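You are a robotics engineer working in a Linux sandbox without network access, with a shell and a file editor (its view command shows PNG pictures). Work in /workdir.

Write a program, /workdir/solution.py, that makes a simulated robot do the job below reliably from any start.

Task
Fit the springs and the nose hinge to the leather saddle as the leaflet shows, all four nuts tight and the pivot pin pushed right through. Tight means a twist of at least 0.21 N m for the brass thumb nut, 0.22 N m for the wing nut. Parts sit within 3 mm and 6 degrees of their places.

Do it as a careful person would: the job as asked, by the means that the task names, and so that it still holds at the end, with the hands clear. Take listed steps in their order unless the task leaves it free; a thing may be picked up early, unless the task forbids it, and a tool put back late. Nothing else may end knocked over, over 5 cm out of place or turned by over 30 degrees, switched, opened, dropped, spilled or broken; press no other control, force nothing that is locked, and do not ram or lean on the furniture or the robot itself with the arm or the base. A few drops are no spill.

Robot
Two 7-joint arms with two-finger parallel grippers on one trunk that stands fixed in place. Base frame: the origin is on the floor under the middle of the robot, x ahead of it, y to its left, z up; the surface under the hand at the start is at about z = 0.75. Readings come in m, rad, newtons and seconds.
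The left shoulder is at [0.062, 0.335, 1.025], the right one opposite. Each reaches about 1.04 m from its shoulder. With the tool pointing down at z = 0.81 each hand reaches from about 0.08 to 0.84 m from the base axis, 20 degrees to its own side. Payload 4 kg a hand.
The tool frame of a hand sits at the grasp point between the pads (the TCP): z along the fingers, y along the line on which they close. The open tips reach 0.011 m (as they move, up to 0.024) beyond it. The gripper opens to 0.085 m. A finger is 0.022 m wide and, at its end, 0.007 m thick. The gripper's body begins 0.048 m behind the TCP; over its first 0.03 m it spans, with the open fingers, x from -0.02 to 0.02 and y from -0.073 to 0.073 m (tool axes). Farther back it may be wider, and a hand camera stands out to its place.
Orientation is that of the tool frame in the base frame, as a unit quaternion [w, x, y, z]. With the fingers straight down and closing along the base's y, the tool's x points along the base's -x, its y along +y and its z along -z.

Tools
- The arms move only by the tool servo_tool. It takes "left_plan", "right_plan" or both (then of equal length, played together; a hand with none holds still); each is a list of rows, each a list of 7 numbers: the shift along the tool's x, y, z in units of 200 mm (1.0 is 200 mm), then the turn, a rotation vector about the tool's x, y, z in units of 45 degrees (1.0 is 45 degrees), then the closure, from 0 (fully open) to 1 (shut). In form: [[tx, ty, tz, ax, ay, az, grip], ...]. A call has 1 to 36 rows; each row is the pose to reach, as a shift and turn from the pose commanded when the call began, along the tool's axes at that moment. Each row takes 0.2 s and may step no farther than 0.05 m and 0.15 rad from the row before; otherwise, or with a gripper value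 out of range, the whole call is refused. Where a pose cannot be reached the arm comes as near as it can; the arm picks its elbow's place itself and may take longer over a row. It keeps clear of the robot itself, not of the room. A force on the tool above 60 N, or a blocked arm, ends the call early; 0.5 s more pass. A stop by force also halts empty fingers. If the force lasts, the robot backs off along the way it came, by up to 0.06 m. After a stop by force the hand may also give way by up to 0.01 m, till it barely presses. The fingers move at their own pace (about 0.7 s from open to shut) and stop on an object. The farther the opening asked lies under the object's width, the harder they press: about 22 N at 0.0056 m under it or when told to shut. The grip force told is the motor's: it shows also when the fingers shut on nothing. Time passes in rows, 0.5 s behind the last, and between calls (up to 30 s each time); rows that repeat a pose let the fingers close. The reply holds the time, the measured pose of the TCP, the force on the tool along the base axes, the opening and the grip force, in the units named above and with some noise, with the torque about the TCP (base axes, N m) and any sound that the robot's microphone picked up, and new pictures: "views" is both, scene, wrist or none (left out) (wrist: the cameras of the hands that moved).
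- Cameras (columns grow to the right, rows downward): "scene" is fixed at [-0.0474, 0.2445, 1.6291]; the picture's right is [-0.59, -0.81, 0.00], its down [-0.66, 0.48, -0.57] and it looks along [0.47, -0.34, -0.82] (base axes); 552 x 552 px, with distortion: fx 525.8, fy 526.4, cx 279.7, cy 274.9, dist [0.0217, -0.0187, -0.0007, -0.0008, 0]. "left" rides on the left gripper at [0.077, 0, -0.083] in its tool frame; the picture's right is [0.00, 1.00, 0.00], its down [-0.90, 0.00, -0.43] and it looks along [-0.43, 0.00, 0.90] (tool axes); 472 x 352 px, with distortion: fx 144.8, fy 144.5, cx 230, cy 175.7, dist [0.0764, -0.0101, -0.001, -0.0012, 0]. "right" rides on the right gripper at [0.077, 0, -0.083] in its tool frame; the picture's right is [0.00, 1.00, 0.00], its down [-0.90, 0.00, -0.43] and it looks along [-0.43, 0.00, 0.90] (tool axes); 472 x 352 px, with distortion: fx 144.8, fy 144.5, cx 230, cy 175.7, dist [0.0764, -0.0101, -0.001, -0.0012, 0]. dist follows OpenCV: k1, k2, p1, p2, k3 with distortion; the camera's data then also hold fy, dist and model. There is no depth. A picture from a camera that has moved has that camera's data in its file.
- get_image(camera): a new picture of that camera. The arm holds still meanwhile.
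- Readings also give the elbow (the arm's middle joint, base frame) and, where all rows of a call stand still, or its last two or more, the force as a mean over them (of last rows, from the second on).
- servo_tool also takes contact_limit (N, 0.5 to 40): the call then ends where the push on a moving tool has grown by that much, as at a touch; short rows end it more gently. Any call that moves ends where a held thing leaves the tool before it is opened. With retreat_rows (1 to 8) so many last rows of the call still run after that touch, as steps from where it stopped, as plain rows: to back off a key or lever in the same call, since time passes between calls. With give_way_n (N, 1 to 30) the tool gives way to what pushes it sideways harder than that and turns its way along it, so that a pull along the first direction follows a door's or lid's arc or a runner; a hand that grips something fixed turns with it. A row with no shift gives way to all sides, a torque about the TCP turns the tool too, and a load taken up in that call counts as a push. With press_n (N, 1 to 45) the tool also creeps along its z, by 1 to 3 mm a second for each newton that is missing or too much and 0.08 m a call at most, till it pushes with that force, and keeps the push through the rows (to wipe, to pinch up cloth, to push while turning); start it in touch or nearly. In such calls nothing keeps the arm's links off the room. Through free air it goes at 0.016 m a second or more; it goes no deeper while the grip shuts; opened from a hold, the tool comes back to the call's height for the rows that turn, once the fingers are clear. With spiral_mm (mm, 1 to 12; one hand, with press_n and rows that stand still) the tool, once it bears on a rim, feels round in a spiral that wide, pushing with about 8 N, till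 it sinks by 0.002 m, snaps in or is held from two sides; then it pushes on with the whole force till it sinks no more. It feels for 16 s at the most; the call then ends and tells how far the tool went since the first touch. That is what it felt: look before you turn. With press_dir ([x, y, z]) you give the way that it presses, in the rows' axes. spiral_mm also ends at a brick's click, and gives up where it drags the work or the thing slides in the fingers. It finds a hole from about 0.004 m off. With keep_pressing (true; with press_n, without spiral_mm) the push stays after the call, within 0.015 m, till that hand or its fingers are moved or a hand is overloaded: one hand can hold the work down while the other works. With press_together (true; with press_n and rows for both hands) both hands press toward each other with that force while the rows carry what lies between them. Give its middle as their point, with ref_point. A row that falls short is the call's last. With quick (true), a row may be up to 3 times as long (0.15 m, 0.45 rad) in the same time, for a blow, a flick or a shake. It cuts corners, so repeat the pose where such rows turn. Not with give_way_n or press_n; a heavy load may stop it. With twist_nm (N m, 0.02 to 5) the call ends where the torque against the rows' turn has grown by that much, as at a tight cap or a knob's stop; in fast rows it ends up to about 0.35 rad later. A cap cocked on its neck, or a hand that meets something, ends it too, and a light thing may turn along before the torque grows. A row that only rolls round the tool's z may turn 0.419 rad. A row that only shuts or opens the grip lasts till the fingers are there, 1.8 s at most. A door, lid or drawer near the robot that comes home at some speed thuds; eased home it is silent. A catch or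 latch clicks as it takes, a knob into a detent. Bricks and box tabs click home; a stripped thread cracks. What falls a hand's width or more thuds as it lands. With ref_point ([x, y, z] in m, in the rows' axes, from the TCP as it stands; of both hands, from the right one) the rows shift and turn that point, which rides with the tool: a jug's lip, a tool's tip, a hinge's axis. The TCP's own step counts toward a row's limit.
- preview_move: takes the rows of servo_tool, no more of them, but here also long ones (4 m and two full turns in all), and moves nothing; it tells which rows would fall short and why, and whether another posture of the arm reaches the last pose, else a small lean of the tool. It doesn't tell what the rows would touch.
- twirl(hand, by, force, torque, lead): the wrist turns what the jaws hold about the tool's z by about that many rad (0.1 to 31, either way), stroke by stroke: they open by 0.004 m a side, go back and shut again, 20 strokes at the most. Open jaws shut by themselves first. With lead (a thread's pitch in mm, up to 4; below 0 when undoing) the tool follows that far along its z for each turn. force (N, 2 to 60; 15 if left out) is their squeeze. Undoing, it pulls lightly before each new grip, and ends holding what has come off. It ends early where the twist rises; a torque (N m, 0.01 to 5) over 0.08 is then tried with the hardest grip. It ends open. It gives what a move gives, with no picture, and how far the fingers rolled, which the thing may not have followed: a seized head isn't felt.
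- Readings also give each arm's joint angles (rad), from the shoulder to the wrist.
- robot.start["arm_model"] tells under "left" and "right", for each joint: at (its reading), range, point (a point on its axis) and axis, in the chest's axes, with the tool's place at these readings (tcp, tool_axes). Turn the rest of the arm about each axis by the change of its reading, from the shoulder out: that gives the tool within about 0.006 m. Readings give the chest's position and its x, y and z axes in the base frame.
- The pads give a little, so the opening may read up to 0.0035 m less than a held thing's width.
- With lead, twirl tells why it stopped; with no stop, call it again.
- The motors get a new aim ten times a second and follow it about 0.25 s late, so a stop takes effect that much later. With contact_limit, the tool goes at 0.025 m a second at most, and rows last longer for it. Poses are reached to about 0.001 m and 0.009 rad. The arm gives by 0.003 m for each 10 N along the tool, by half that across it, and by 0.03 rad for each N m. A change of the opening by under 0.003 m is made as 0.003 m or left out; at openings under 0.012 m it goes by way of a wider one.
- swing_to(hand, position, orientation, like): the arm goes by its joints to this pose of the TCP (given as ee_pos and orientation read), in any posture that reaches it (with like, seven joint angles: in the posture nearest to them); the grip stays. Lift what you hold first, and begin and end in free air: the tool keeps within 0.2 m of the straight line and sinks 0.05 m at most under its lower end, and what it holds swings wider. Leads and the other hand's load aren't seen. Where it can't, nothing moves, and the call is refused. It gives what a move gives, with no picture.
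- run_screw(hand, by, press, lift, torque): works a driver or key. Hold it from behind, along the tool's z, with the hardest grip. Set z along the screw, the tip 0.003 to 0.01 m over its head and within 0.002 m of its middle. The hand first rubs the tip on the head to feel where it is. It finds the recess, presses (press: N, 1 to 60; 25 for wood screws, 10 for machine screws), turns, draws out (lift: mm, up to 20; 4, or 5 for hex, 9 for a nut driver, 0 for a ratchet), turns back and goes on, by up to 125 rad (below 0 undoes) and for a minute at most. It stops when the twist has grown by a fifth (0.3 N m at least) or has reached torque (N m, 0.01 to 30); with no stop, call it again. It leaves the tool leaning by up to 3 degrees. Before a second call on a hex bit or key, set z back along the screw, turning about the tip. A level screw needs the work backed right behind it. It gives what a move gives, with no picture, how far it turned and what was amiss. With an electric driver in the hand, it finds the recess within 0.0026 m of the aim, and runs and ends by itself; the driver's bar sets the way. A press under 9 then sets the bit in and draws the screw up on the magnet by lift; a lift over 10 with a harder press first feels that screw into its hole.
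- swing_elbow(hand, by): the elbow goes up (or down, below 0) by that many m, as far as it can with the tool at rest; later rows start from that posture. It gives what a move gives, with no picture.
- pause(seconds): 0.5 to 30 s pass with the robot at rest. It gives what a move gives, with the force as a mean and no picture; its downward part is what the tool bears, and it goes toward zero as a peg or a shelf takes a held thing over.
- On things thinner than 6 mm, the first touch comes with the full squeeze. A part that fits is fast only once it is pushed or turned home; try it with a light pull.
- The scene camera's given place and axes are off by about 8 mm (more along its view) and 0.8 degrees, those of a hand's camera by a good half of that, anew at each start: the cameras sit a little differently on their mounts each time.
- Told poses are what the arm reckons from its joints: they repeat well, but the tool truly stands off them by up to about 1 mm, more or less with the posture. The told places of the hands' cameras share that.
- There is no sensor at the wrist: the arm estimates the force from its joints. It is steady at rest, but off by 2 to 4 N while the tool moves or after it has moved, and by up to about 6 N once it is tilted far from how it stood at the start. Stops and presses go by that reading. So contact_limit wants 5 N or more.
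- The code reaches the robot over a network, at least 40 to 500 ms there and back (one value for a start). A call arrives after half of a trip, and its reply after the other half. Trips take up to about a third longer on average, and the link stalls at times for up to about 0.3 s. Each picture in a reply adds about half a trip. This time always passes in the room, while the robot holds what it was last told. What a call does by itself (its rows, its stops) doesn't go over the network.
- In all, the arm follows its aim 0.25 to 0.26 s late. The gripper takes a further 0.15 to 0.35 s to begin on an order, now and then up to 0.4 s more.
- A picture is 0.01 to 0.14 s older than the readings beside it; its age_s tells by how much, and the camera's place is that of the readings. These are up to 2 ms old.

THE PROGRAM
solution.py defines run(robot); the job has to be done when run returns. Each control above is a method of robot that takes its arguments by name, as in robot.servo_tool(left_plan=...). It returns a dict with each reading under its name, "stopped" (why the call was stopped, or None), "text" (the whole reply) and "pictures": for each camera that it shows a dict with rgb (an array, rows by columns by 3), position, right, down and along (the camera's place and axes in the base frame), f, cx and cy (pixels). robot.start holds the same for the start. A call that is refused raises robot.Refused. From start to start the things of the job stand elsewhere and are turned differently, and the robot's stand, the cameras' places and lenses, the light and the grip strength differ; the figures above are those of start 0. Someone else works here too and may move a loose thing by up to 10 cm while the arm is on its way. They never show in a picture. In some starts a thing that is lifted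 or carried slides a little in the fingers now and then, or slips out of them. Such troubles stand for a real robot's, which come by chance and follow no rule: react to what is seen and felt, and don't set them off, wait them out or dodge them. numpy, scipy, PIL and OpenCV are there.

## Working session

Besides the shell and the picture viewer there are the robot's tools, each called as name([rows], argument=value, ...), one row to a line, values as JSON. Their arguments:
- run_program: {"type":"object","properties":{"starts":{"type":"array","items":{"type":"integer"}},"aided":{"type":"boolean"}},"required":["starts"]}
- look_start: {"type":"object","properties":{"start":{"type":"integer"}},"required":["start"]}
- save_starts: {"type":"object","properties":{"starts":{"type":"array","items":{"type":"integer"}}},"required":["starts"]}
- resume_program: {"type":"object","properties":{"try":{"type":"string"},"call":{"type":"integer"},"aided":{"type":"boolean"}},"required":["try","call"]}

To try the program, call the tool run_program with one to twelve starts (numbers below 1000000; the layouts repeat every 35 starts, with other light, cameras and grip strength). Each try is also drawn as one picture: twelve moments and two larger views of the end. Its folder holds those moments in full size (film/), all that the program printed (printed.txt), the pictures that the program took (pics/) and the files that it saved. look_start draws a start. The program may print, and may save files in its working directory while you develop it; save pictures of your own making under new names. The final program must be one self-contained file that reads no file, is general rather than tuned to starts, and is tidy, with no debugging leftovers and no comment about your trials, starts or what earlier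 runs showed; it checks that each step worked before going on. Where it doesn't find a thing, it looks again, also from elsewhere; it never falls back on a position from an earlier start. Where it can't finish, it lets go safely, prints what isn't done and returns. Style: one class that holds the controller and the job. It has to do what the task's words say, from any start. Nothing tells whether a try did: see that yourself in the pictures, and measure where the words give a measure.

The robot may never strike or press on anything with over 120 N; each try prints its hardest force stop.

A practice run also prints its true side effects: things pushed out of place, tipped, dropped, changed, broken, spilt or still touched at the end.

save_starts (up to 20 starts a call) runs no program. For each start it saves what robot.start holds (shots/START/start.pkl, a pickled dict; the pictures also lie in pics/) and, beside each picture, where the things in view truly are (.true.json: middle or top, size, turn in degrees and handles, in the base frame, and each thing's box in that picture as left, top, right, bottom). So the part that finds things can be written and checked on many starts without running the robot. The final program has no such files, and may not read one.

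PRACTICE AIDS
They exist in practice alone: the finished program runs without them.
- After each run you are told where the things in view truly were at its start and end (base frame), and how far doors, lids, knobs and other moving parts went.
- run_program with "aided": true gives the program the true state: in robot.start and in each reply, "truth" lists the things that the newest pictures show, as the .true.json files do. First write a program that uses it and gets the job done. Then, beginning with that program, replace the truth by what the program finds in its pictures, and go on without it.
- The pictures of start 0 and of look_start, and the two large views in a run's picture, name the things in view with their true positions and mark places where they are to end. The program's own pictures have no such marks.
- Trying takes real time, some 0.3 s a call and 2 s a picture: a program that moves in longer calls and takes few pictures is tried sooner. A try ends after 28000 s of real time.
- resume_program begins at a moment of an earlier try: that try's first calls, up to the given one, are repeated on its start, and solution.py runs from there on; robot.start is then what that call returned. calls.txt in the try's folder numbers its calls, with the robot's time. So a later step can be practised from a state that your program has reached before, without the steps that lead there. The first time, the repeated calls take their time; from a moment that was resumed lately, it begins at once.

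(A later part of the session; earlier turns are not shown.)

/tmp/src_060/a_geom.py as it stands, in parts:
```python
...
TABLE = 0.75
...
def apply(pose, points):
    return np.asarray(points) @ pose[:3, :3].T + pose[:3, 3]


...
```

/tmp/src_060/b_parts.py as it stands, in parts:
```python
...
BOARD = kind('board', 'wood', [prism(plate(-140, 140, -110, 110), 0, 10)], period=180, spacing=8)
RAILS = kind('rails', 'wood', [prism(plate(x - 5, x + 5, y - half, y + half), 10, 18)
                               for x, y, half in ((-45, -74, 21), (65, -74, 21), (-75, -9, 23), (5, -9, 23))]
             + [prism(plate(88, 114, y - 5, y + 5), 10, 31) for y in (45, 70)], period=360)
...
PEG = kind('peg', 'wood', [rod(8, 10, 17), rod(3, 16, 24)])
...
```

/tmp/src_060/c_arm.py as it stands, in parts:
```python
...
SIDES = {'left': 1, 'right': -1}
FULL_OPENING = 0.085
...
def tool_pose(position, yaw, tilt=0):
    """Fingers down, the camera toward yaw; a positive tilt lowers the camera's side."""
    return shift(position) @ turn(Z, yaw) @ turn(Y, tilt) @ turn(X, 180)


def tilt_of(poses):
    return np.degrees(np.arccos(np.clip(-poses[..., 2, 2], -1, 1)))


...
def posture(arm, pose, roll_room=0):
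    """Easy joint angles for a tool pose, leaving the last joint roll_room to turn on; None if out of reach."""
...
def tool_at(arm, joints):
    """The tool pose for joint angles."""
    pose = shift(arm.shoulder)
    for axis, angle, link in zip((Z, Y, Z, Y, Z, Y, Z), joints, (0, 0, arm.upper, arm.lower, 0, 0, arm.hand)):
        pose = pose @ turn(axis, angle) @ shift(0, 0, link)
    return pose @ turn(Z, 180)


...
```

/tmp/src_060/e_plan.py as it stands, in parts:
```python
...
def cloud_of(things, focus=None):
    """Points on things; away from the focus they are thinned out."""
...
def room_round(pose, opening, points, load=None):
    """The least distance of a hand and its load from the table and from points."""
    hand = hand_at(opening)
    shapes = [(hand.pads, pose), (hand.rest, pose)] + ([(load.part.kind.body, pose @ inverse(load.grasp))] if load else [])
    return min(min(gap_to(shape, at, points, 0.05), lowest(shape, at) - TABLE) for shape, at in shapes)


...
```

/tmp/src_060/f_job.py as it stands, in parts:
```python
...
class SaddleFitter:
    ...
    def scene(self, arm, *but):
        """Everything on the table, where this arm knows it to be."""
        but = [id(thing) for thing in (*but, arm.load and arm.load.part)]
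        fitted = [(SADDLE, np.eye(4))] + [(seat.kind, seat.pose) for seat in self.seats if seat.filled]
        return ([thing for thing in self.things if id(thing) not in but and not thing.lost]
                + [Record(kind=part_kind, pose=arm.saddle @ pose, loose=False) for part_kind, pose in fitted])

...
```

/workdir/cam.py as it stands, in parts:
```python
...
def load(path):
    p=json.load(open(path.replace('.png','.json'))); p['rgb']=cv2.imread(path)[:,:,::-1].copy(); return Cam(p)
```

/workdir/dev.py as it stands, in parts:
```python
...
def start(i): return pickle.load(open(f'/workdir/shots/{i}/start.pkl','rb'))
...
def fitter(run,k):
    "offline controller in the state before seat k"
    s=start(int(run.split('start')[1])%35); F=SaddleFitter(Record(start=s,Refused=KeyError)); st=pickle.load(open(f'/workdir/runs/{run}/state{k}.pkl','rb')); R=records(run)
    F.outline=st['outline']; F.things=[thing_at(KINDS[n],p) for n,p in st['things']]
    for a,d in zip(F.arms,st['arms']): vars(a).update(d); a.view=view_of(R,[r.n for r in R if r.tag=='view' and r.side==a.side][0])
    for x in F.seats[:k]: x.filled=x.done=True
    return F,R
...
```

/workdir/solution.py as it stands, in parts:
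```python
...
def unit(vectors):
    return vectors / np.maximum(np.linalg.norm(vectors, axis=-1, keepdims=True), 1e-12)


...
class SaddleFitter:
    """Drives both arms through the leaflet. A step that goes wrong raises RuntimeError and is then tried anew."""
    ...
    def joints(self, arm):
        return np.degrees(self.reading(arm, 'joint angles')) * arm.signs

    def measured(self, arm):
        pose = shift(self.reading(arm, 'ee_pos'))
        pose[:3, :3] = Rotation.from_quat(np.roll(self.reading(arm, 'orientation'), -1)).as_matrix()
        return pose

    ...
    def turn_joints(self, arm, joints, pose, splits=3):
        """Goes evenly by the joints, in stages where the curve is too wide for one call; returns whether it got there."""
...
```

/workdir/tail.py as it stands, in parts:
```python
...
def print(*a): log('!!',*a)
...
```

View /workdir/v/a.png

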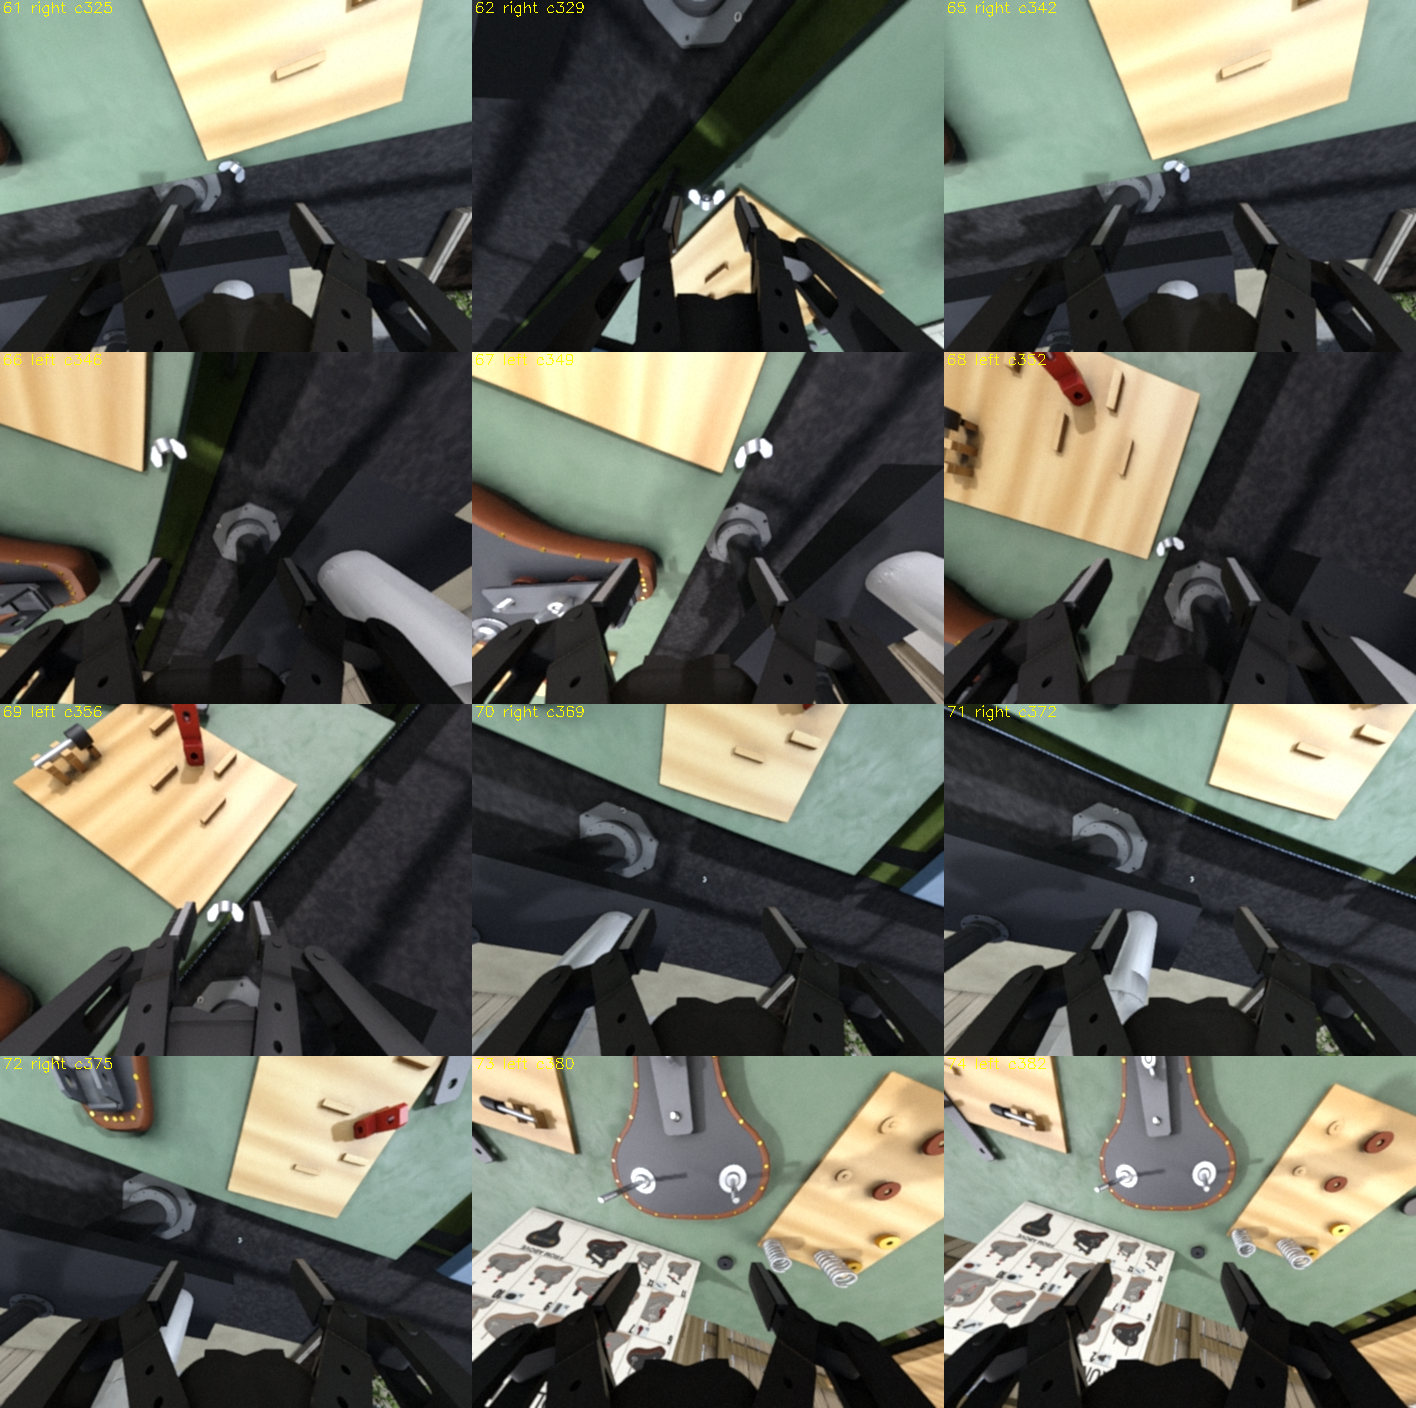

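```bash
cd /workdir && cat src/c_arm.py; grep -n "def way_out" -A8 src/*.py; grep -n "def cloud_of" -A45 src/e_plan.py; ls runs/060_start230 | head -40
```

```text
# ---------------------------------------------------------------- arms and hands

SIDES = {'left': 1, 'right': -1}
FULL_OPENING = 0.085
PAD_HALF_WIDTH, PAD_LENGTH = 0.011, 0.036


def tool_pose(position, yaw, tilt=0):
    """Fingers down, the camera toward yaw; a positive tilt lowers the camera's side."""
    return shift(position) @ turn(Z, yaw) @ turn(Y, tilt) @ turn(X, 180)


def tilt_of(poses):
    return np.degrees(np.arccos(np.clip(-poses[..., 2, 2], -1, 1)))


def plumb(pose):
    """The tool pose, turned the shortest way till the fingers point down."""
    return pose @ turn(unit(np.cross(pose[:3, 2], -Z)) @ pose[:3, :3], tilt_of(pose))


def rolled_like(pose, other):
    """A tool pose, turned about its own axis to the bearing of another."""
    return pose @ turn(Z, heading((inverse(pose) @ other)[:, 0]))


def raised(pose, height):
    return shift(0, 0, height) @ pose


def tip_reach(opening):
    """How far the fingertips, which swing on links, stand beyond the TCP."""
    return np.sqrt(0.055 ** 2 - (opening / 2 - 0.006) ** 2) - 0.0306


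@functools.cache
def hand_shape(narrow, wide):
    """The room that a hand and its wrist take while the opening (whole mm) goes from narrow to wide."""
    def finger(opening):
        y, z = opening / 2, tip_reach(opening * MM) / MM
        return [prism([(y, z), (y + 7.5, z), (y + 14, z - 37), (y, z - 37)], -11, 11, 0),
                prism([(y, z - 30), (y + 13, z - 28), (y + 31, z - 47), (y + 31, z - 58), (y, z - 52)], -14, 14, 0),
                prism([(y + 1, z - 39), (y + 14, z - 39), (y + 31, z - 51), (60 + y / 5, -60 - y * 0.7), (38, -90), (7, -80)],
                      -20, 20, 0)]

    links = [np.vstack(pair) for pair in zip(finger(narrow), finger(wide))]
    camera = apply(shift(77, 0, -83) @ turn(Y, -25), prism(plate(-15, 15, -18, 18), -32, 1))
    pieces = [link * [1, side, 1] for link in links for side in (1, -1)] + [
        prism(plate(-34, 34, -42, 42, 8, 8), -100, -60), camera, rod(47, -355, -100)[::2],
        prism(plate(0, 70, -47, 47), -185, -135), prism(plate(-56, 0, -16, 16), -130, -90)]
    hulls = [ConvexHull(np.unique(piece, axis=0) * MM) for piece in pieces]
    corners = [hull.points[hull.vertices] for hull in hulls]
    planes = [np.unique(hull.equations.round(6), axis=0) for hull in hulls]
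    return Record(**{name: Record(pieces=corners[which], planes=planes[which])
                     for name, which in (('pads', slice(2)), ('rest', slice(2, None)), ('in_view', slice(7)))})


def hand_at(narrow, wide=None):
    return hand_shape(round(float(narrow) / MM), round(float(wide or narrow) / MM))


def gap_to(shape, pose, points, enough=0.03):
    """The least distance, up to enough, from points to a shape of convex pieces at a pose."""
    local = apply(inverse(pose), points)
    corners = np.vstack(shape.pieces)
    local = local[((local > corners.min(0) - enough) & (local < corners.max(0) + enough)).all(1)]
    for piece, faces in zip(shape.pieces, shape.planes):
        near = local[((local > piece.min(0) - enough) & (local < piece.max(0) + enough)).all(1)]
        if len(near):
            enough = min(enough, (near @ faces[:, :3].T + faces[:, 3]).max(1).min())
    return enough


def lowest(shape, poses):
    corners = np.vstack(shape.pieces, dtype=np.float32)
    return (np.float32(poses[..., 2, :3]) @ corners.T).min(-1) + poses[..., 2, 3]


def arm_figures(start, side):
    """An arm as two links between a ball shoulder and a ball wrist, each of which turns about z, y and z."""
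    model = start['arm_model'][side]
    points = np.array(model['point'])
    shoulder = np.r_[points[0, :2], points[1, 2]]
    return Record(side=side, shoulder=shoulder + start['chest position'],
                  upper=np.linalg.norm(points[3] - shoulder), lower=np.linalg.norm(points[5] - points[3]),
                  hand=np.linalg.norm(model['tcp'] - points[5]), limits=np.degrees(model['range'])[:, 1],
                  signs=np.array([-SIDES[side], 1, SIDES[side], 1, SIDES[side], 1, SIDES[side]]))


def ball_angles(turns, branch):
    """The z-y-z angles of rotation matrices; branch gives the sign of the middle one."""
    return np.degrees(np.c_[np.arctan2(branch * turns[:, 1, 2], branch * turns[:, 0, 2]),
                            branch * np.arccos(np.clip(turns[:, 2, 2], -1, 1)),
                            np.arctan2(branch * turns[:, 2, 1], -branch * turns[:, 2, 0])])


def span_to(arm, poses):
    """The way from the shoulder to the wrist."""
    return poses[..., :3, 3] - arm.hand * poses[..., :3, 2] - arm.shoulder


def within_reach(arm, poses):
    lengths = np.linalg.norm(span_to(arm, poses), axis=-1)
    return (lengths > 0.27) & (lengths < arm.upper + arm.lower - 0.005)


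def posture(arm, pose, roll_room=0):
    """Easy joint angles for a tool pose, leaving the last joint roll_room to turn on; None if out of reach."""
    if not within_reach(arm, pose):
        return None
    span = span_to(arm, pose)
    length = np.linalg.norm(span)
    along = span / length
    up = unit(Z - along * along[2])
    swivel = np.tile(np.arange(-20, 71, 15), 2)
    branch = np.repeat([1, -1], len(swivel) // 2)
    foot = (arm.upper ** 2 - arm.lower ** 2 + length ** 2) / (2 * length)
    outward = (np.outer(np.cos(np.radians(swivel)), up)
               - np.outer(np.sin(np.radians(swivel)), SIDES[arm.side] * np.cross(along, up)))
    elbow = along * foot + outward * np.sqrt(arm.upper ** 2 - foot ** 2)
    upper, lower = unit(elbow), unit(span - elbow)
    hinge = unit(np.cross(upper, lower))
    at_shoulder = np.stack([np.cross(hinge, upper), hinge, upper], 2)
    at_wrist = np.stack([np.cross(hinge, lower), hinge, lower], 1) @ pose[:3, :3] * [-1, -1, 1]
    joints = np.c_[ball_angles(at_shoulder, np.where(at_shoulder[:, 2, 0] < 0, 1, -1)),
                   np.full(len(swivel), angle_between(upper[0], lower[0])), ball_angles(at_wrist, branch)]
    allowed = (np.abs(joints) < arm.limits - 7).all(1) & (joints[:, 6] + roll_room < arm.limits[6] - 7)
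    strain = (np.abs(swivel - 10) + 2 * np.maximum(0, 25 - np.abs(joints[:, 5]))
              + np.maximum(0, np.abs(joints[:, 4]) - 60))
    return joints[np.where(allowed, strain, np.inf).argmin()] if allowed.any() else None


def tool_at(arm, joints):
    """The tool pose for joint angles."""
    pose = shift(arm.shoulder)
    for axis, angle, link in zip((Z, Y, Z, Y, Z, Y, Z), joints, (0, 0, arm.upper, arm.lower, 0, 0, arm.hand)):
        pose = pose @ turn(axis, angle) @ shift(0, 0, link)
    return pose @ turn(Z, 180)


def line(a, b, count):
    """Evenly spaced poses after a, up to b."""
    step = step_between(a, b)
    return [a @ nudge(step * (i + 1) / count) for i in range(count)]


def leaning_out(arm, pose, degrees):
    """The pose turned about the TCP so that the wrist comes toward the shoulder."""
    axis = unit(np.cross(pose[:3, 3] - arm.shoulder, Z))
    return pose @ turn(axis @ pose[:3, :3], degrees)


def reachable(arm, pose, roll_room=0):
    """The pose, leaned and drawn toward or away from the shoulder as little as lets the arm take it; else None."""
    outward = unit(span_to(arm, pose) * [1, 1, 0])
    for distance, lean in itertools.product(sorted(np.arange(-0.3, 0.21, 0.02), key=abs), (0, 10, 20)):
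        option = leaning_out(arm, shift(outward * distance) @ pose, lean)
        if posture(arm, option, roll_room) is not None:
            return option
    return None


def at_level(arm, pose, level, roll_room=0):
    """The pose lifted to a level, if it is lower and the arm can get there."""
    lifted = reachable(arm, raised(pose, level - pose[2, 3]), roll_room) if level > pose[2, 3] else None
    return pose if lifted is None else lifted
src/e_plan.py:33:def way_out(pose):
src/e_plan.py-34-    """The steepest way up that keeps a part between the pads untouched."""
src/e_plan.py-35-    return unit(Z - pose[:3, 1] * pose[2, 1])
src/e_plan.py-36-
src/e_plan.py-37-
src/e_plan.py-38-def tilt_cost(tilts):
src/e_plan.py-39-    return np.where(tilts < 76, 0.25 * tilts + 0.4 * np.maximum(0, tilts - 45), np.inf)
src/e_plan.py-40-
src/e_plan.py-41-
8:def cloud_of(things, focus=None):
9-    """Points on things; away from the focus they are thinned out."""
10-    clouds = [np.zeros((1, 3))]
11-    for thing in things:
12-        skin, edges = apply(thing.pose, thing.kind.body.skin), apply(thing.pose, thing.kind.body.points)
13-        points = np.vstack([skin, edges[thing.kind.body.sharp]])
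14-        close = np.zeros(len(points), bool) if focus is None else np.linalg.norm(points - focus, axis=1) < 0.07
15-        clouds += [points[close], points[~close][::7], apply(thing.pose, thing.kind.corners[::3])]
16-    return np.vstack(clouds)
17-
18-
19-def surroundings(things, focus):
20-    """What a hand has to keep clear of: well known ground, which the pads may come close to, and the rest."""
21-    ground = cloud_of([thing for thing in things if not thing.loose], focus)
22-    loose = cloud_of([thing for thing in things if thing.loose], focus)
23-    return Record(ground=ground, loose=loose, all=np.vstack([ground, loose]))
24-
25-
26-def room_round(pose, opening, points, load=None):
27-    """The least distance of a hand and its load from the table and from points."""
28-    hand = hand_at(opening)
29-    shapes = [(hand.pads, pose), (hand.rest, pose)] + ([(load.part.kind.body, pose @ inverse(load.grasp))] if load else [])
30-    return min(min(gap_to(shape, at, points, 0.05), lowest(shape, at) - TABLE) for shape, at in shapes)
31-
32-
33-def way_out(pose):
34-    """The steepest way up that keeps a part between the pads untouched."""
35-    return unit(Z - pose[:3, 1] * pose[2, 1])
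36-
37-
38-def tilt_cost(tilts):
39-    return np.where(tilts < 76, 0.25 * tilts + 0.4 * np.maximum(0, tilts - 45), np.inf)
40-
41-
42-def crowding(arm, pose, width, spare, scene, ways, roll_room=0):
43-    """A cost for how tight it is to grip or let go at a pose and to leave along ways; infinite where it cannot be done."""
44-    hand = hand_at(width, width + spare)
45-    if not within_reach(arm, pose) or lowest(hand.pads, pose) < TABLE + MM or lowest(hand.rest, pose) < TABLE + 4 * MM:
46-        return np.inf
47-    poses = [pose] + [shift(way * share) @ pose for way in ways for share in (0.4, 1)]
48-    gap, beside = 10 * MM, gap_to(hand.pads, raised(pose, 4 * MM), scene.ground, 5 * MM)
49-    for each in poses:
50-        if (beside < 1.8 * MM or (gap := gap_to(hand.pads, each, scene.loose, gap)) < 2.5 * MM
51-                or gap_to(hand.pads, each, scene.ground, 2 * MM) < MM
52-                or (gap := gap_to(hand.rest, each, scene.all, gap)) < 2.5 * MM):
53-            return np.inf
calls.txt
film
film.png
log.txt
pics
printed.txt
solution.py
state0.pkl
state1.pkl
state2.pkl
state3.pkl
state4.pkl
state5.pkl
state6.pkl
views00.pkl
views01.pkl
views02.pkl
```

```bash
cd /workdir && cat > /tmp/r6.py <<'E'
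exec(open('/workdir/dev.py').read())
F,R=fitter('060_start230',6)
V={r.n:r for r in R if r.tag=='view'}
for arm,a,b in ((F.arms[1],V[65].tool,None),(F.arms[0],None,V[66].tool)):
    park=tool_pose([0.33, 0.58 * SIDES[arm.side], TABLE + 0.27], 90 * SIDES[arm.side])
    a=park if a is None else a; b=park if b is None else b
    ja,jb=posture(arm,a),posture(arm,b); print(arm.side,ja,jb)
    sc=F.scene(arm); pts=cloud_of(sc); sad=cloud_of([t for t in sc if not t.loose and t.kind not in(BOARD,RAILS,PEG)])
    for j in np.linspace(ja,jb,21):
        T=tool_at(arm,j); print('  ',(T[:3,3]*1e3).round(),f'tilt {tilt_of(T):.0f} room {room_round(T,FULL_OPENING,pts)*1e3:.0f} sad {room_round(T,FULL_OPENING,sad)*1e3:.0f}',(apply(T,np.array([0,0,-arm.hand]))*1e3).round())
E
python /tmp/r6.py; sed -n '/def swing(self/,/def park/p' src/f_job.py | head -5
```

```text
right [-32.67  20.47  26.92 125.51 -15.27  36.95  16.43] [-74.71  12.28  38.98 100.4   -8.17  70.19  56.41]
   [ 373. -393.  859.] tilt 0 room 50 sad 50 [ 373. -393. 1168.]
   [ 376. -403.  865.] tilt 0 room 50 sad 50 [ 375. -403. 1175.]
   [ 378. -414.  872.] tilt 0 room 50 sad 50 [ 377. -412. 1182.]
   [ 379. -424.  879.] tilt 0 room 50 sad 50 [ 378. -422. 1189.]
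   [ 380. -435.  886.] tilt 0 room 50 sad 50 [ 379. -432. 1196.]
   [ 380. -445.  894.] tilt 1 room 50 sad 50 [ 380. -442. 1203.]
   [ 380. -455.  901.] tilt 1 room 50 sad 50 [ 380. -452. 1211.]
   [ 379. -466.  909.] tilt 1 room 50 sad 50 [ 379. -462. 1219.]
   [ 378. -476.  917.] tilt 1 room 50 sad 50 [ 378. -473. 1226.]
   [ 377. -486.  925.] tilt 1 room 50 sad 50 [ 377. -482. 1234.]
   [ 375. -496.  933.] tilt 1 room 50 sad 50 [ 375. -492. 1242.]
   [ 372. -505.  941.] tilt 1 room 50 sad 50 [ 372. -502. 1251.]
   [ 369. -515.  950.] tilt 1 room 50 sad 50 [ 369. -512. 1259.]
   [ 365. -524.  958.] tilt 1 room 50 sad 50 [ 366. -521. 1268.]
   [ 362. -533.  967.] tilt 0 room 50 sad 50 [ 362. -530. 1276.]
   [ 357. -542.  975.] tilt 0 room 50 sad 50 [ 358. -539. 1285.]
   [ 352. -550.  984.] tilt 0 room 50 sad 50 [ 353. -548. 1294.]
   [ 347. -558.  993.] tilt 0 room 50 sad 50 [ 348. -557. 1303.]
   [ 342. -566. 1002.] tilt 0 room 50 sad 50 [ 342. -565. 1311.]
   [ 336. -573. 1011.] tilt 0 room 50 sad 50 [ 336. -573. 1320.]
   [ 330. -580. 1020.] tilt 0 room 50 sad 50 [ 330. -580. 1330.]
left [ 74.73  12.27 -39.   100.4    8.17  70.2  -56.4 ] [-70.    71.04 -10.37  18.04   9.75  91.44  -6.36]
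   [ 330.  580. 1020.] tilt 0 room 50 sad 50 [ 330.  580. 1330.]
   [ 372.  566. 1023.] tilt 1 room 50 sad 50 [ 366.  572. 1333.]
   [ 414.  547. 1025.] tilt 3 room 50 sad 50 [ 404.  558. 1334.]
   [ 454.  522. 1026.] tilt 4 room 50 sad 50 [ 441.  539. 1335.]
   [ 492.  491. 1025.] tilt 5 room 50 sad 50 [ 478.  514. 1333.]
   [ 527.  455. 1022.] tilt 6 room 50 sad 50 [ 514.  483. 1330.]
   [ 558.  413. 1018.] tilt 6 room 50 sad 50 [ 547.  446. 1326.]
   [ 584.  366. 1013.] tilt 7 room 50 sad 50 [ 577.  403. 1320.]
   [ 605.  315. 1006.] tilt 7 room 50 sad 50 [ 602.  354. 1314.]
   [620. 260. 998.] tilt 7 room 50 sad 50 [ 621.  300. 1305.]
   [629. 202. 989.] tilt 7 room 50 sad 50 [ 634.  241. 1296.]
   [630. 141. 979.] tilt 7 room 50 sad 50 [ 640.  178. 1286.]
   [624.  79. 968.] tilt 7 room 50 sad 50 [ 637.  113. 1275.]
   [609.  16. 956.] tilt 6 room 50 sad 50 [ 625.   47. 1264.]
   [587. -46. 943.] tilt 6 room 50 sad 50 [ 605.  -20. 1251.]
   [ 556. -107.  930.] tilt 5 room 50 sad 50 [ 574.  -86. 1238.]
   [ 517. -164.  916.] tilt 4 room 50 sad 50 [ 534. -149. 1225.]
   [ 470. -218.  902.] tilt 3 room 48 sad 48 [ 485. -207. 1211.]
   [ 415. -266.  888.] tilt 2 room 50 sad 50 [ 427. -261. 1197.]
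   [ 354. -309.  873.] tilt 1 room 50 sad 50 [ 361. -307. 1183.]
   [ 286. -344.  859.] tilt 0 room 50 sad 50 [ 287. -345. 1168.]
    def swing(self, arm, pose, roll_room=0):
        """Takes the hand to a pose on the lowest way that clears everything; returns whether there was one."""
        points, step = cloud_of(self.scene(arm)), step_between(arm.aim, pose)
        if (np.linalg.norm(step[:3]) < 200 and np.linalg.norm(step[3:]) < 25 and not roll_room
                and self.is_clear(arm, line(arm.aim, pose, 8), points, 0.02)):
```

```bash
cd /workdir; cat src/*.py > solution.py && cat >> solution.py <<'E'
def run(robot):
    F=SaddleFitter(robot); L,Rr=F.arms
    def go(arm,j,tag):
        a=F.joints(arm); P=np.array([tool_at(arm,q)[:3,3] for q in np.linspace(a,j,41)]); u=unit(P[-1]-P[0]); d=P-P[0]
        dev=np.linalg.norm(d-np.outer(np.clip(d@u,0,np.linalg.norm(P[-1]-P[0])),u),axis=1).max(); t=F.readings['clock']
        ok=F.turn_joints(arm,j,tool_at(arm,j),0)
        print(tag,ok,f'dt {F.readings["clock"]-t:.1f} dj {np.abs(j-a).max():.0f} len {np.linalg.norm(np.diff(P,axis=0),axis=1).sum():.2f} dev {dev:.2f} sink {min(P[0,2],P[-1,2])-P[:,2].min():.3f}',(F.joints(arm)-j).round(),F.readings['text'].split('\n')[0][:150] if 'text' in F.readings else '')
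    go(Rr,posture(Rr,tool_pose([.33,-.58,1.02],-90)),'parkR')
    A=posture(L,tool_pose([.33,.58,1.12],90)); B=posture(L,tool_pose([.286,-.3,1.0],-70))
    go(L,A,'park')
    for s in (.2,.4,.6,.7,.8,.9,1):
        go(L,A+(B-A)*s,f'out{s}'); go(L,A,'back')
E
```

```text
(no output)
```

run_program(starts=[230], aided=true)

```text
start 230: the program ran to its end; ended at 87 s after 16 calls; force stops 0; side effects: none; picture: runs/061_start230/film.png
truly, at the start (base frame, m): coil spring middle [0.698, 0.088, 0.794], turned 54.0 degrees; spring cup middle [0.525, 0.32, 0.757], turned -7.0 degrees; thick leather washer middle [0.54, 0.17, 0.77], turned -90.0 degrees; coil spring middle [0.68, 0.194, 0.794], turned 53.0 degrees; spring cup middle [0.798, 0.022, 0.757], turned -101.0 degrees; thick leather washer middle [0.54, 0.105, 0.77], turned -90.0 degrees; spring cross bar middle [0.673, -0.551, 0.776], turned -148.0 degrees; thick leather washer middle [0.475, 0.17, 0.77], turned -90.0 degrees; hinge spacer middle [0.746, 0.159, 0.755], turned 1.0 degrees; thick leather washer middle [0.475, 0.105, 0.77], turned -90.0 degrees; hinge spacer middle [0.444, 0.041, 0.755], turned 138.0 degrees; nose hinge middle [0.509, -0.473, 0.782], turned -85.0 degrees; pivot block middle [0.544, -0.523, 0.787], turned 137.0 degrees; pivot pin middle [0.639, -0.408, 0.78], turned -85.0 degrees; brass thumb nut middle [0.675, 0.247, 0.767], turned -90.0 degrees; brass thumb nut middle [0.607, 0.247, 0.767], turned -90.0 degrees
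truly, at the end (base frame, m): coil spring middle [0.698, 0.088, 0.794], turned 54.0 degrees; spring cup middle [0.525, 0.32, 0.757], turned -7.0 degrees; thick leather washer middle [0.54, 0.17, 0.77], turned -90.0 degrees; coil spring middle [0.68, 0.194, 0.794], turned 53.0 degrees; spring cup middle [0.798, 0.022, 0.757], turned -101.0 degrees; thick leather washer middle [0.54, 0.105, 0.77], turned -90.0 degrees; spring cross bar middle [0.673, -0.551, 0.776], turned -148.0 degrees; thick leather washer middle [0.475, 0.17, 0.77], turned -90.0 degrees; hinge spacer middle [0.746, 0.159, 0.755], turned 1.0 degrees; thick leather washer middle [0.475, 0.105, 0.77], turned -90.0 degrees; hinge spacer middle [0.444, 0.041, 0.755], turned 138.0 degrees; nose hinge middle [0.509, -0.473, 0.782], turned -85.0 degrees; pivot block middle [0.544, -0.523, 0.787], turned 137.0 degrees; pivot pin middle [0.639, -0.408, 0.78], turned -85.0 degrees; brass thumb nut middle [0.675, 0.247, 0.767], turned -90.0 degrees; brass thumb nut middle [0.607, 0.247, 0.767], turned -90.0 degrees
parkR True dt 6.0 dj 117 len 0.29 dev 0.04 sink 0.005 [ 0.  1.  0. -1. -1.  0.  0.] clock: 6.0
park True dt 10.7 dj 198 len 0.50 dev 0.08 sink 0.000 [-3.  1.  3. -1.  0. -0.  1.] clock: 16.7
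out0.2 True dt 2.1 dj 27 len 0.17 dev 0.01 sink 0.000 [-2.  1.  3. -1. -1. -0.  1.] clock: 18.8
back True dt 2.2 dj 32 len 0.17 dev 0.01 sink 0.000 [-2.  1.  2. -1.  0. -0.  0.] clock: 21.0
out0.4 True dt 3.4 dj 57 len 0.36 dev 0.04 sink 0.000 [-1.  1.  2. -1. -0.  0.  1.] clock: 24.4
back True dt 3.4 dj 60 len 0.36 dev 0.04 sink 0.000 [-3.  1.  3. -1.  0.  0.  0.] clock: 27.8
out0.6 True dt 4.6 dj 86 len 0.59 dev 0.10 sink 0.000 [-0.  1. -0. -1.  0.  0.  0.] clock: 32.4
back True dt 4.7 dj 89 len 0.59 dev 0.10 sink 0.000 [-2.  1.  2. -1.  0. -0.  0.] clock: 37.1
out0.7 True dt 5.3 dj 102 len 0.71 dev 0.14 sink 0.000 [ 0.  1. -1. -1.  1.  0.  0.] clock: 42.4
back True dt 5.3 dj 104 len 0.71 dev 0.14 sink 0.000 [-2.  1.  2. -1.  0. -0.  0.] clock: 47.7
out0.8 True dt 5.9 dj 117 len 0.85 dev 0.18 sink 0.000 [-0.  1.  1. -1. -0.  0.  0.] clock: 53.6
back True dt 6.0 dj 119 len 0.84 dev 0.18 sink 0.000 [-3.  1.  4. -1. -0. -0.  1.] clock: 59.6
out0.9 True dt 6.6 dj 130 len 0.98 dev 0.23 sink 0.000 [ 0.  1. -1. -1.  1.  0. -0.] clock: 66.2
back True dt 6.6 dj 133 len 0.98 dev 0.23 sink 0.000 [-2.  1.  3. -1.  0. -0.  0.] clock: 72.8
out1 True dt 7.2 dj 146 len 1.13 dev 0.29 sink 0.000 [ 0.  1. -2. -1.  2.  1. -1.] clock: 80.0
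back True dt 7.3 dj 148 len 1.13 dev 0.29 sink 0.000 [-4.  1.  5. -1. -0. -0.  1.] clock: 87.3
```

```bash
cd /workdir && ls -la runs/061_start230/film | head -20; cat runs/061_start230/calls.txt | tr '\n' ';'
```

```text
total 2628
drwxr-xr-x 2 agent agent   4096 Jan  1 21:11 .
drwxr-xr-x 4 agent agent   4096 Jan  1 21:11 ..
-rw-r--r-- 1 agent agent 230286 Jan  1  1970 00_0s.png
-rw-r--r-- 1 agent agent 223767 Jan  1  1970 01_6s.png
-rw-r--r-- 1 agent agent 220659 Jan  1  1970 02_17s.png
-rw-r--r-- 1 agent agent 214932 Jan  1  1970 03_32s.png
-rw-r--r-- 1 agent agent 218653 Jan  1  1970 04_42s.png
-rw-r--r-- 1 agent agent 220566 Jan  1  1970 05_48s.png
-rw-r--r-- 1 agent agent 221854 Jan  1  1970 06_54s.png
-rw-r--r-- 1 agent agent 220478 Jan  1  1970 07_60s.png
-rw-r--r-- 1 agent agent 220981 Jan  1  1970 08_66s.png
-rw-r--r-- 1 agent agent 225175 Jan  1  1970 09_80s.png
-rw-r--r-- 1 agent agent 220712 Jan  1  1970 10_87s.png
-rw-r--r-- 1 agent agent 226718 Jan  1  1970 11_87s.png
```

View /workdir/runs/061_start230/film.png

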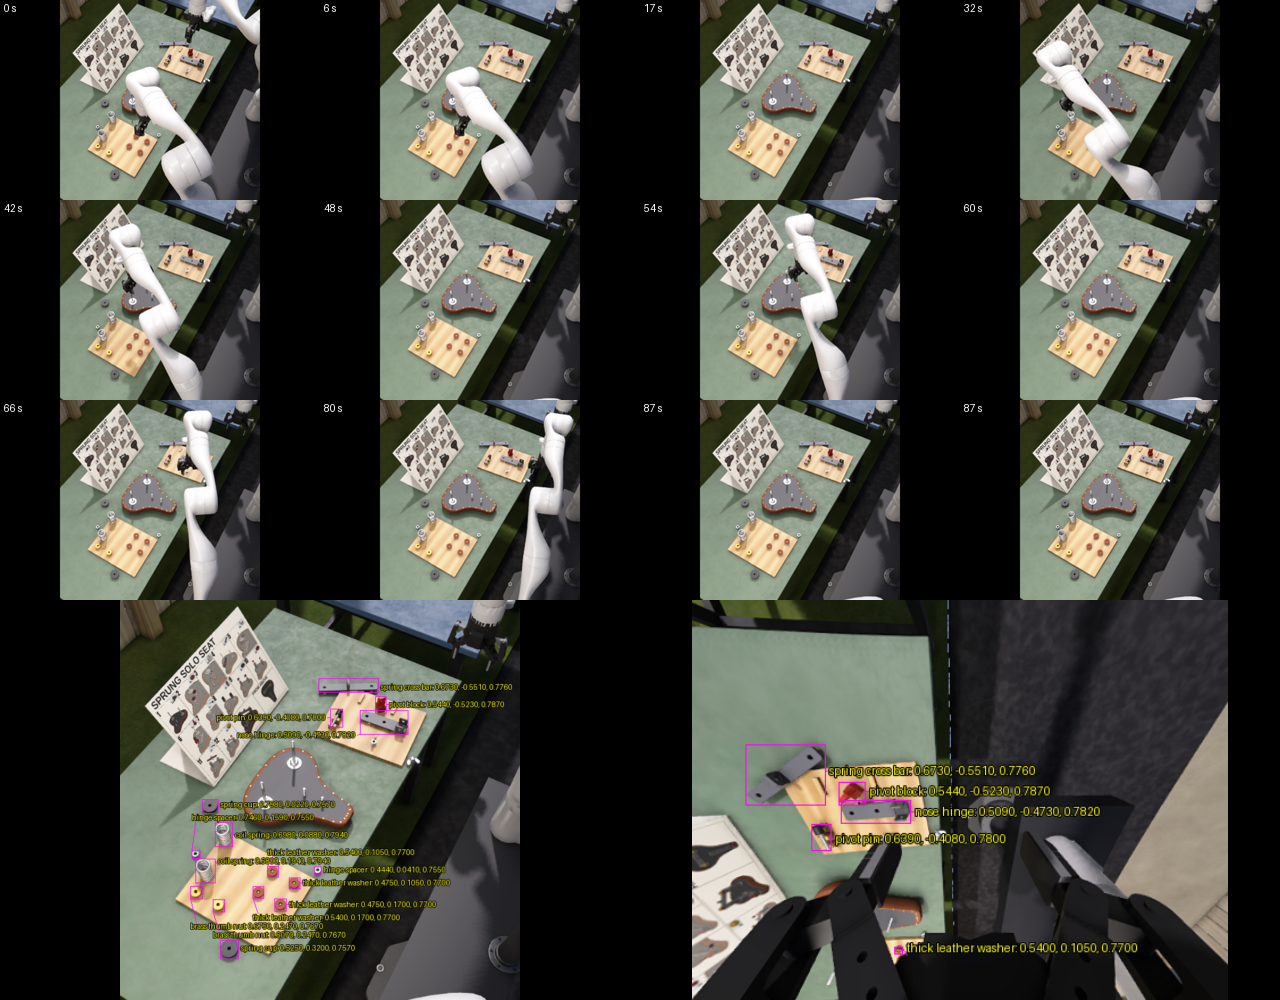

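```bash
cd /workdir && cat src/*.py > solution.py && cat >> solution.py <<'E'
def run(robot):
    F=SaddleFitter(robot); L,Rr=F.arms
    def go(arm,j,tag):
        t=F.readings['clock']; ok=F.turn_joints(arm,j,tool_at(arm,j),0); print(tag,ok,f'dt {F.readings["clock"]-t:.1f}',(F.joints(arm)-j).round(),F.measured(arm)[:3,3])
    def snap(): robot.get_image(camera='scene')
    go(Rr,posture(Rr,tool_pose([.33,-.58,1.02],-90)),'parkR')
    A=posture(L,tool_pose([.33,.58,1.02],90)); B=np.array([-70.,71.04,-10.37,18.04,9.75,91.44,-6.36])
    go(L,posture(L,tool_pose([.33,.58,1.12],90)),'park'); go(L,A,'park'); snap()
    for s in (.25,.5,.75,1,.75,.5,.25,0): go(L,A+(B-A)*s,f'stage{s}')
    snap()
    go(L,B,'whole')
    for s in (.75,.5,.25,0): go(L,A+(B-A)*s,f'stage{s}')
    snap()
E
```

```text
(no output)
```

run_program(starts=[230], aided=true)

```text
start 230: the program ran to its end; ended at 55 s after 19 calls; force stops 0; side effects: none; picture: runs/062_start230/film.png
truly, at the start (base frame, m): coil spring middle [0.698, 0.088, 0.794], turned 54.0 degrees; spring cup middle [0.525, 0.32, 0.757], turned -7.0 degrees; thick leather washer middle [0.54, 0.17, 0.77], turned -90.0 degrees; coil spring middle [0.68, 0.194, 0.794], turned 53.0 degrees; spring cup middle [0.798, 0.022, 0.757], turned -101.0 degrees; thick leather washer middle [0.54, 0.105, 0.77], turned -90.0 degrees; spring cross bar middle [0.673, -0.551, 0.776], turned -148.0 degrees; thick leather washer middle [0.475, 0.17, 0.77], turned -90.0 degrees; hinge spacer middle [0.746, 0.159, 0.755], turned 1.0 degrees; thick leather washer middle [0.475, 0.105, 0.77], turned -90.0 degrees; hinge spacer middle [0.444, 0.041, 0.755], turned 138.0 degrees; nose hinge middle [0.509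, -0.473, 0.782], turned -85.0 degrees; pivot block middle [0.544, -0.523, 0.787], turned 137.0 degrees; pivot pin middle [0.639, -0.408, 0.78], turned -85.0 degrees; brass thumb nut middle [0.675, 0.247, 0.767], turned -90.0 degrees; brass thumb nut middle [0.607, 0.247, 0.767], turned -90.0 degrees
truly, at the end (base frame, m): coil spring middle [0.698, 0.088, 0.794], turned 54.0 degrees; spring cup middle [0.525, 0.32, 0.757], turned -7.0 degrees; thick leather washer middle [0.54, 0.17, 0.77], turned -90.0 degrees; coil spring middle [0.68, 0.194, 0.794], turned 53.0 degrees; spring cup middle [0.798, 0.022, 0.757], turned -101.0 degrees; thick leather washer middle [0.54, 0.105, 0.77], turned -90.0 degrees; spring cross bar middle [0.673, -0.551, 0.776], turned -148.0 degrees; thick leather washer middle [0.475, 0.17, 0.77], turned -90.0 degrees; hinge spacer middle [0.746, 0.159, 0.755], turned 1.0 degrees; thick leather washer middle [0.475, 0.105, 0.77], turned -90.0 degrees; hinge spacer middle [0.444, 0.041, 0.755], turned 138.0 degrees; nose hinge middle [0.509, -0.473, 0.782], turned -85.0 degrees; pivot block middle [0.544, -0.523, 0.787], turned 137.0 degrees; pivot pin middle [0.639, -0.408, 0.78], turned -85.0 degrees; brass thumb nut middle [0.675, 0.247, 0.767], turned -90.0 degrees; brass thumb nut middle [0.607, 0.247, 0.767], turned -90.0 degrees
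parkR True dt 6.0 [ 1.  1. -1. -1. -1.  0.  0.] [ 0.3297 -0.5802  1.0204]
park True dt 10.7 [-3.  1.  3. -1.  0. -0.  0.] [0.33   0.5804 1.1201]
park True dt 1.7 [-0.  1.  0. -1.  1. -0. -0.] [0.3301 0.5805 1.0194]
stage0.25 True dt 2.7 [-1.  0.  2. -1. -1. -1.  1.] [0.5269 0.4542 1.0215]
stage0.5 True dt 2.5 [-1.  1.  1. -1. -1.  0.  1.] [0.6292 0.201  0.9893]
stage0.75 True dt 2.3 [ 0.  1. -2. -0.  2. -0. -1.] [ 0.5555 -0.1071  0.93  ]
stage1 True dt 2.5 [-0.  0. -0. -1.  0.  0. -0.] [ 0.2866 -0.344   0.8587]
stage0.75 True dt 2.4 [ 0.  0. -0. -0.  0. -0.  0.] [ 0.5563 -0.1058  0.9299]
stage0.5 True dt 2.5 [-1.  0.  3. -1. -2. -0.  1.] [0.6288 0.2018 0.9896]
stage0.25 True dt 2.4 [-1.  0.  2. -1. -1. -0.  1.] [0.5262 0.4549 1.0224]
stage0 True dt 2.5 [-0.  1. -0. -1.  1. -0. -0.] [0.3302 0.5802 1.02  ]
whole True dt 7.3 [ 0.  0. -2. -1.  2.  0. -0.] [ 0.2863 -0.344   0.8588]
stage0.75 True dt 2.5 [ 0.  1. -0. -1.  0.  0.  0.] [ 0.5556 -0.1065  0.9306]
stage0.5 True dt 2.4 [-1.  0.  1. -1. -1. -0.  1.] [0.629  0.2019 0.9901]
stage0.25 True dt 2.3 [-2.  0.  3. -1. -1. -0.  1.] [0.5263 0.4553 1.0225]
stage0 True dt 2.5 [ 1.  2. -1. -1.  1.  0. -0.] [0.3292 0.5802 1.0199]
```

```bash
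cd /workdir && python - <<'E'
import glob,cv2,numpy as np
f=sorted(glob.glob('runs/062_start230/pics/*scene.png')); print(f)
cv2.imwrite('v/a.png',np.hstack([cv2.imread(x)[60:460,120:520] for x in f[-3:]]))
E
```

```text
['runs/062_start230/pics/000_scene.png', 'runs/062_start230/pics/006_scene.png', 'runs/062_start230/pics/018_scene.png', 'runs/062_start230/pics/026_scene.png']
```

View /workdir/v/a.png

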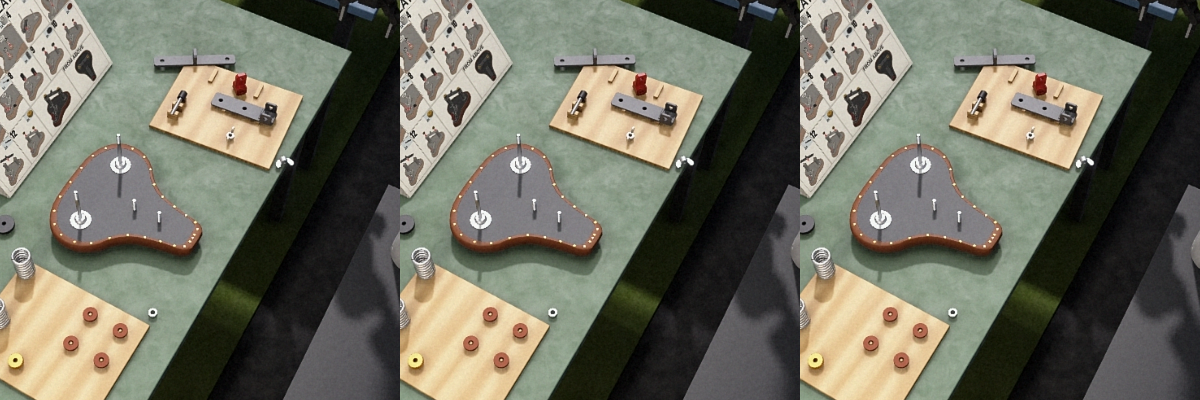

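```bash
cd /workdir && cat src/*.py > solution.py && cat >> solution.py <<'E'
import pickle,base64
def run(robot):
    robot.start.setdefault('arm_model',AM); robot.start.setdefault('chest position',[0,0,1.0248])
    F=SaddleFitter(robot); L,Rr=F.arms
    def go(arm,j,tag):
        t=F.readings['clock']; ok=F.turn_joints(arm,j,tool_at(arm,j),0); print(tag,ok,f'dt {F.readings["clock"]-t:.1f}',(F.joints(arm)-j).round(),F.measured(arm)[:3,3])
    def snap(): print([(t['centre'],t['yaw']) for t in robot.get_image(camera='scene')['truth'] if t['name']=='nose hinge'])
    A=F.joints(L); B=np.array([-70.,71.04,-10.37,18.04,9.75,91.44,-6.36]); print(A.round(),F.measured(L)[:3,3],F.measured(Rr)[:3,3]); snap()
    for s in (.25,.5,.75,1,.75,.5,.25,0): go(L,A+(B-A)*s,f'stage{s}'); snap()
    go(L,B,'whole'); snap()
    for s in (.75,.5,.25,0): go(L,A+(B-A)*s,f'stage{s}')
    snap()
E
python - <<'E'
import pickle,numpy as np,json
m=pickle.load(open('/workdir/shots/20/start.pkl','rb'))['arm_model']
open('/workdir/solution.py','a').write('AM='+json.dumps(m,default=lambda o:o.tolist())+'\n')
E
```

```text
(no output)
```

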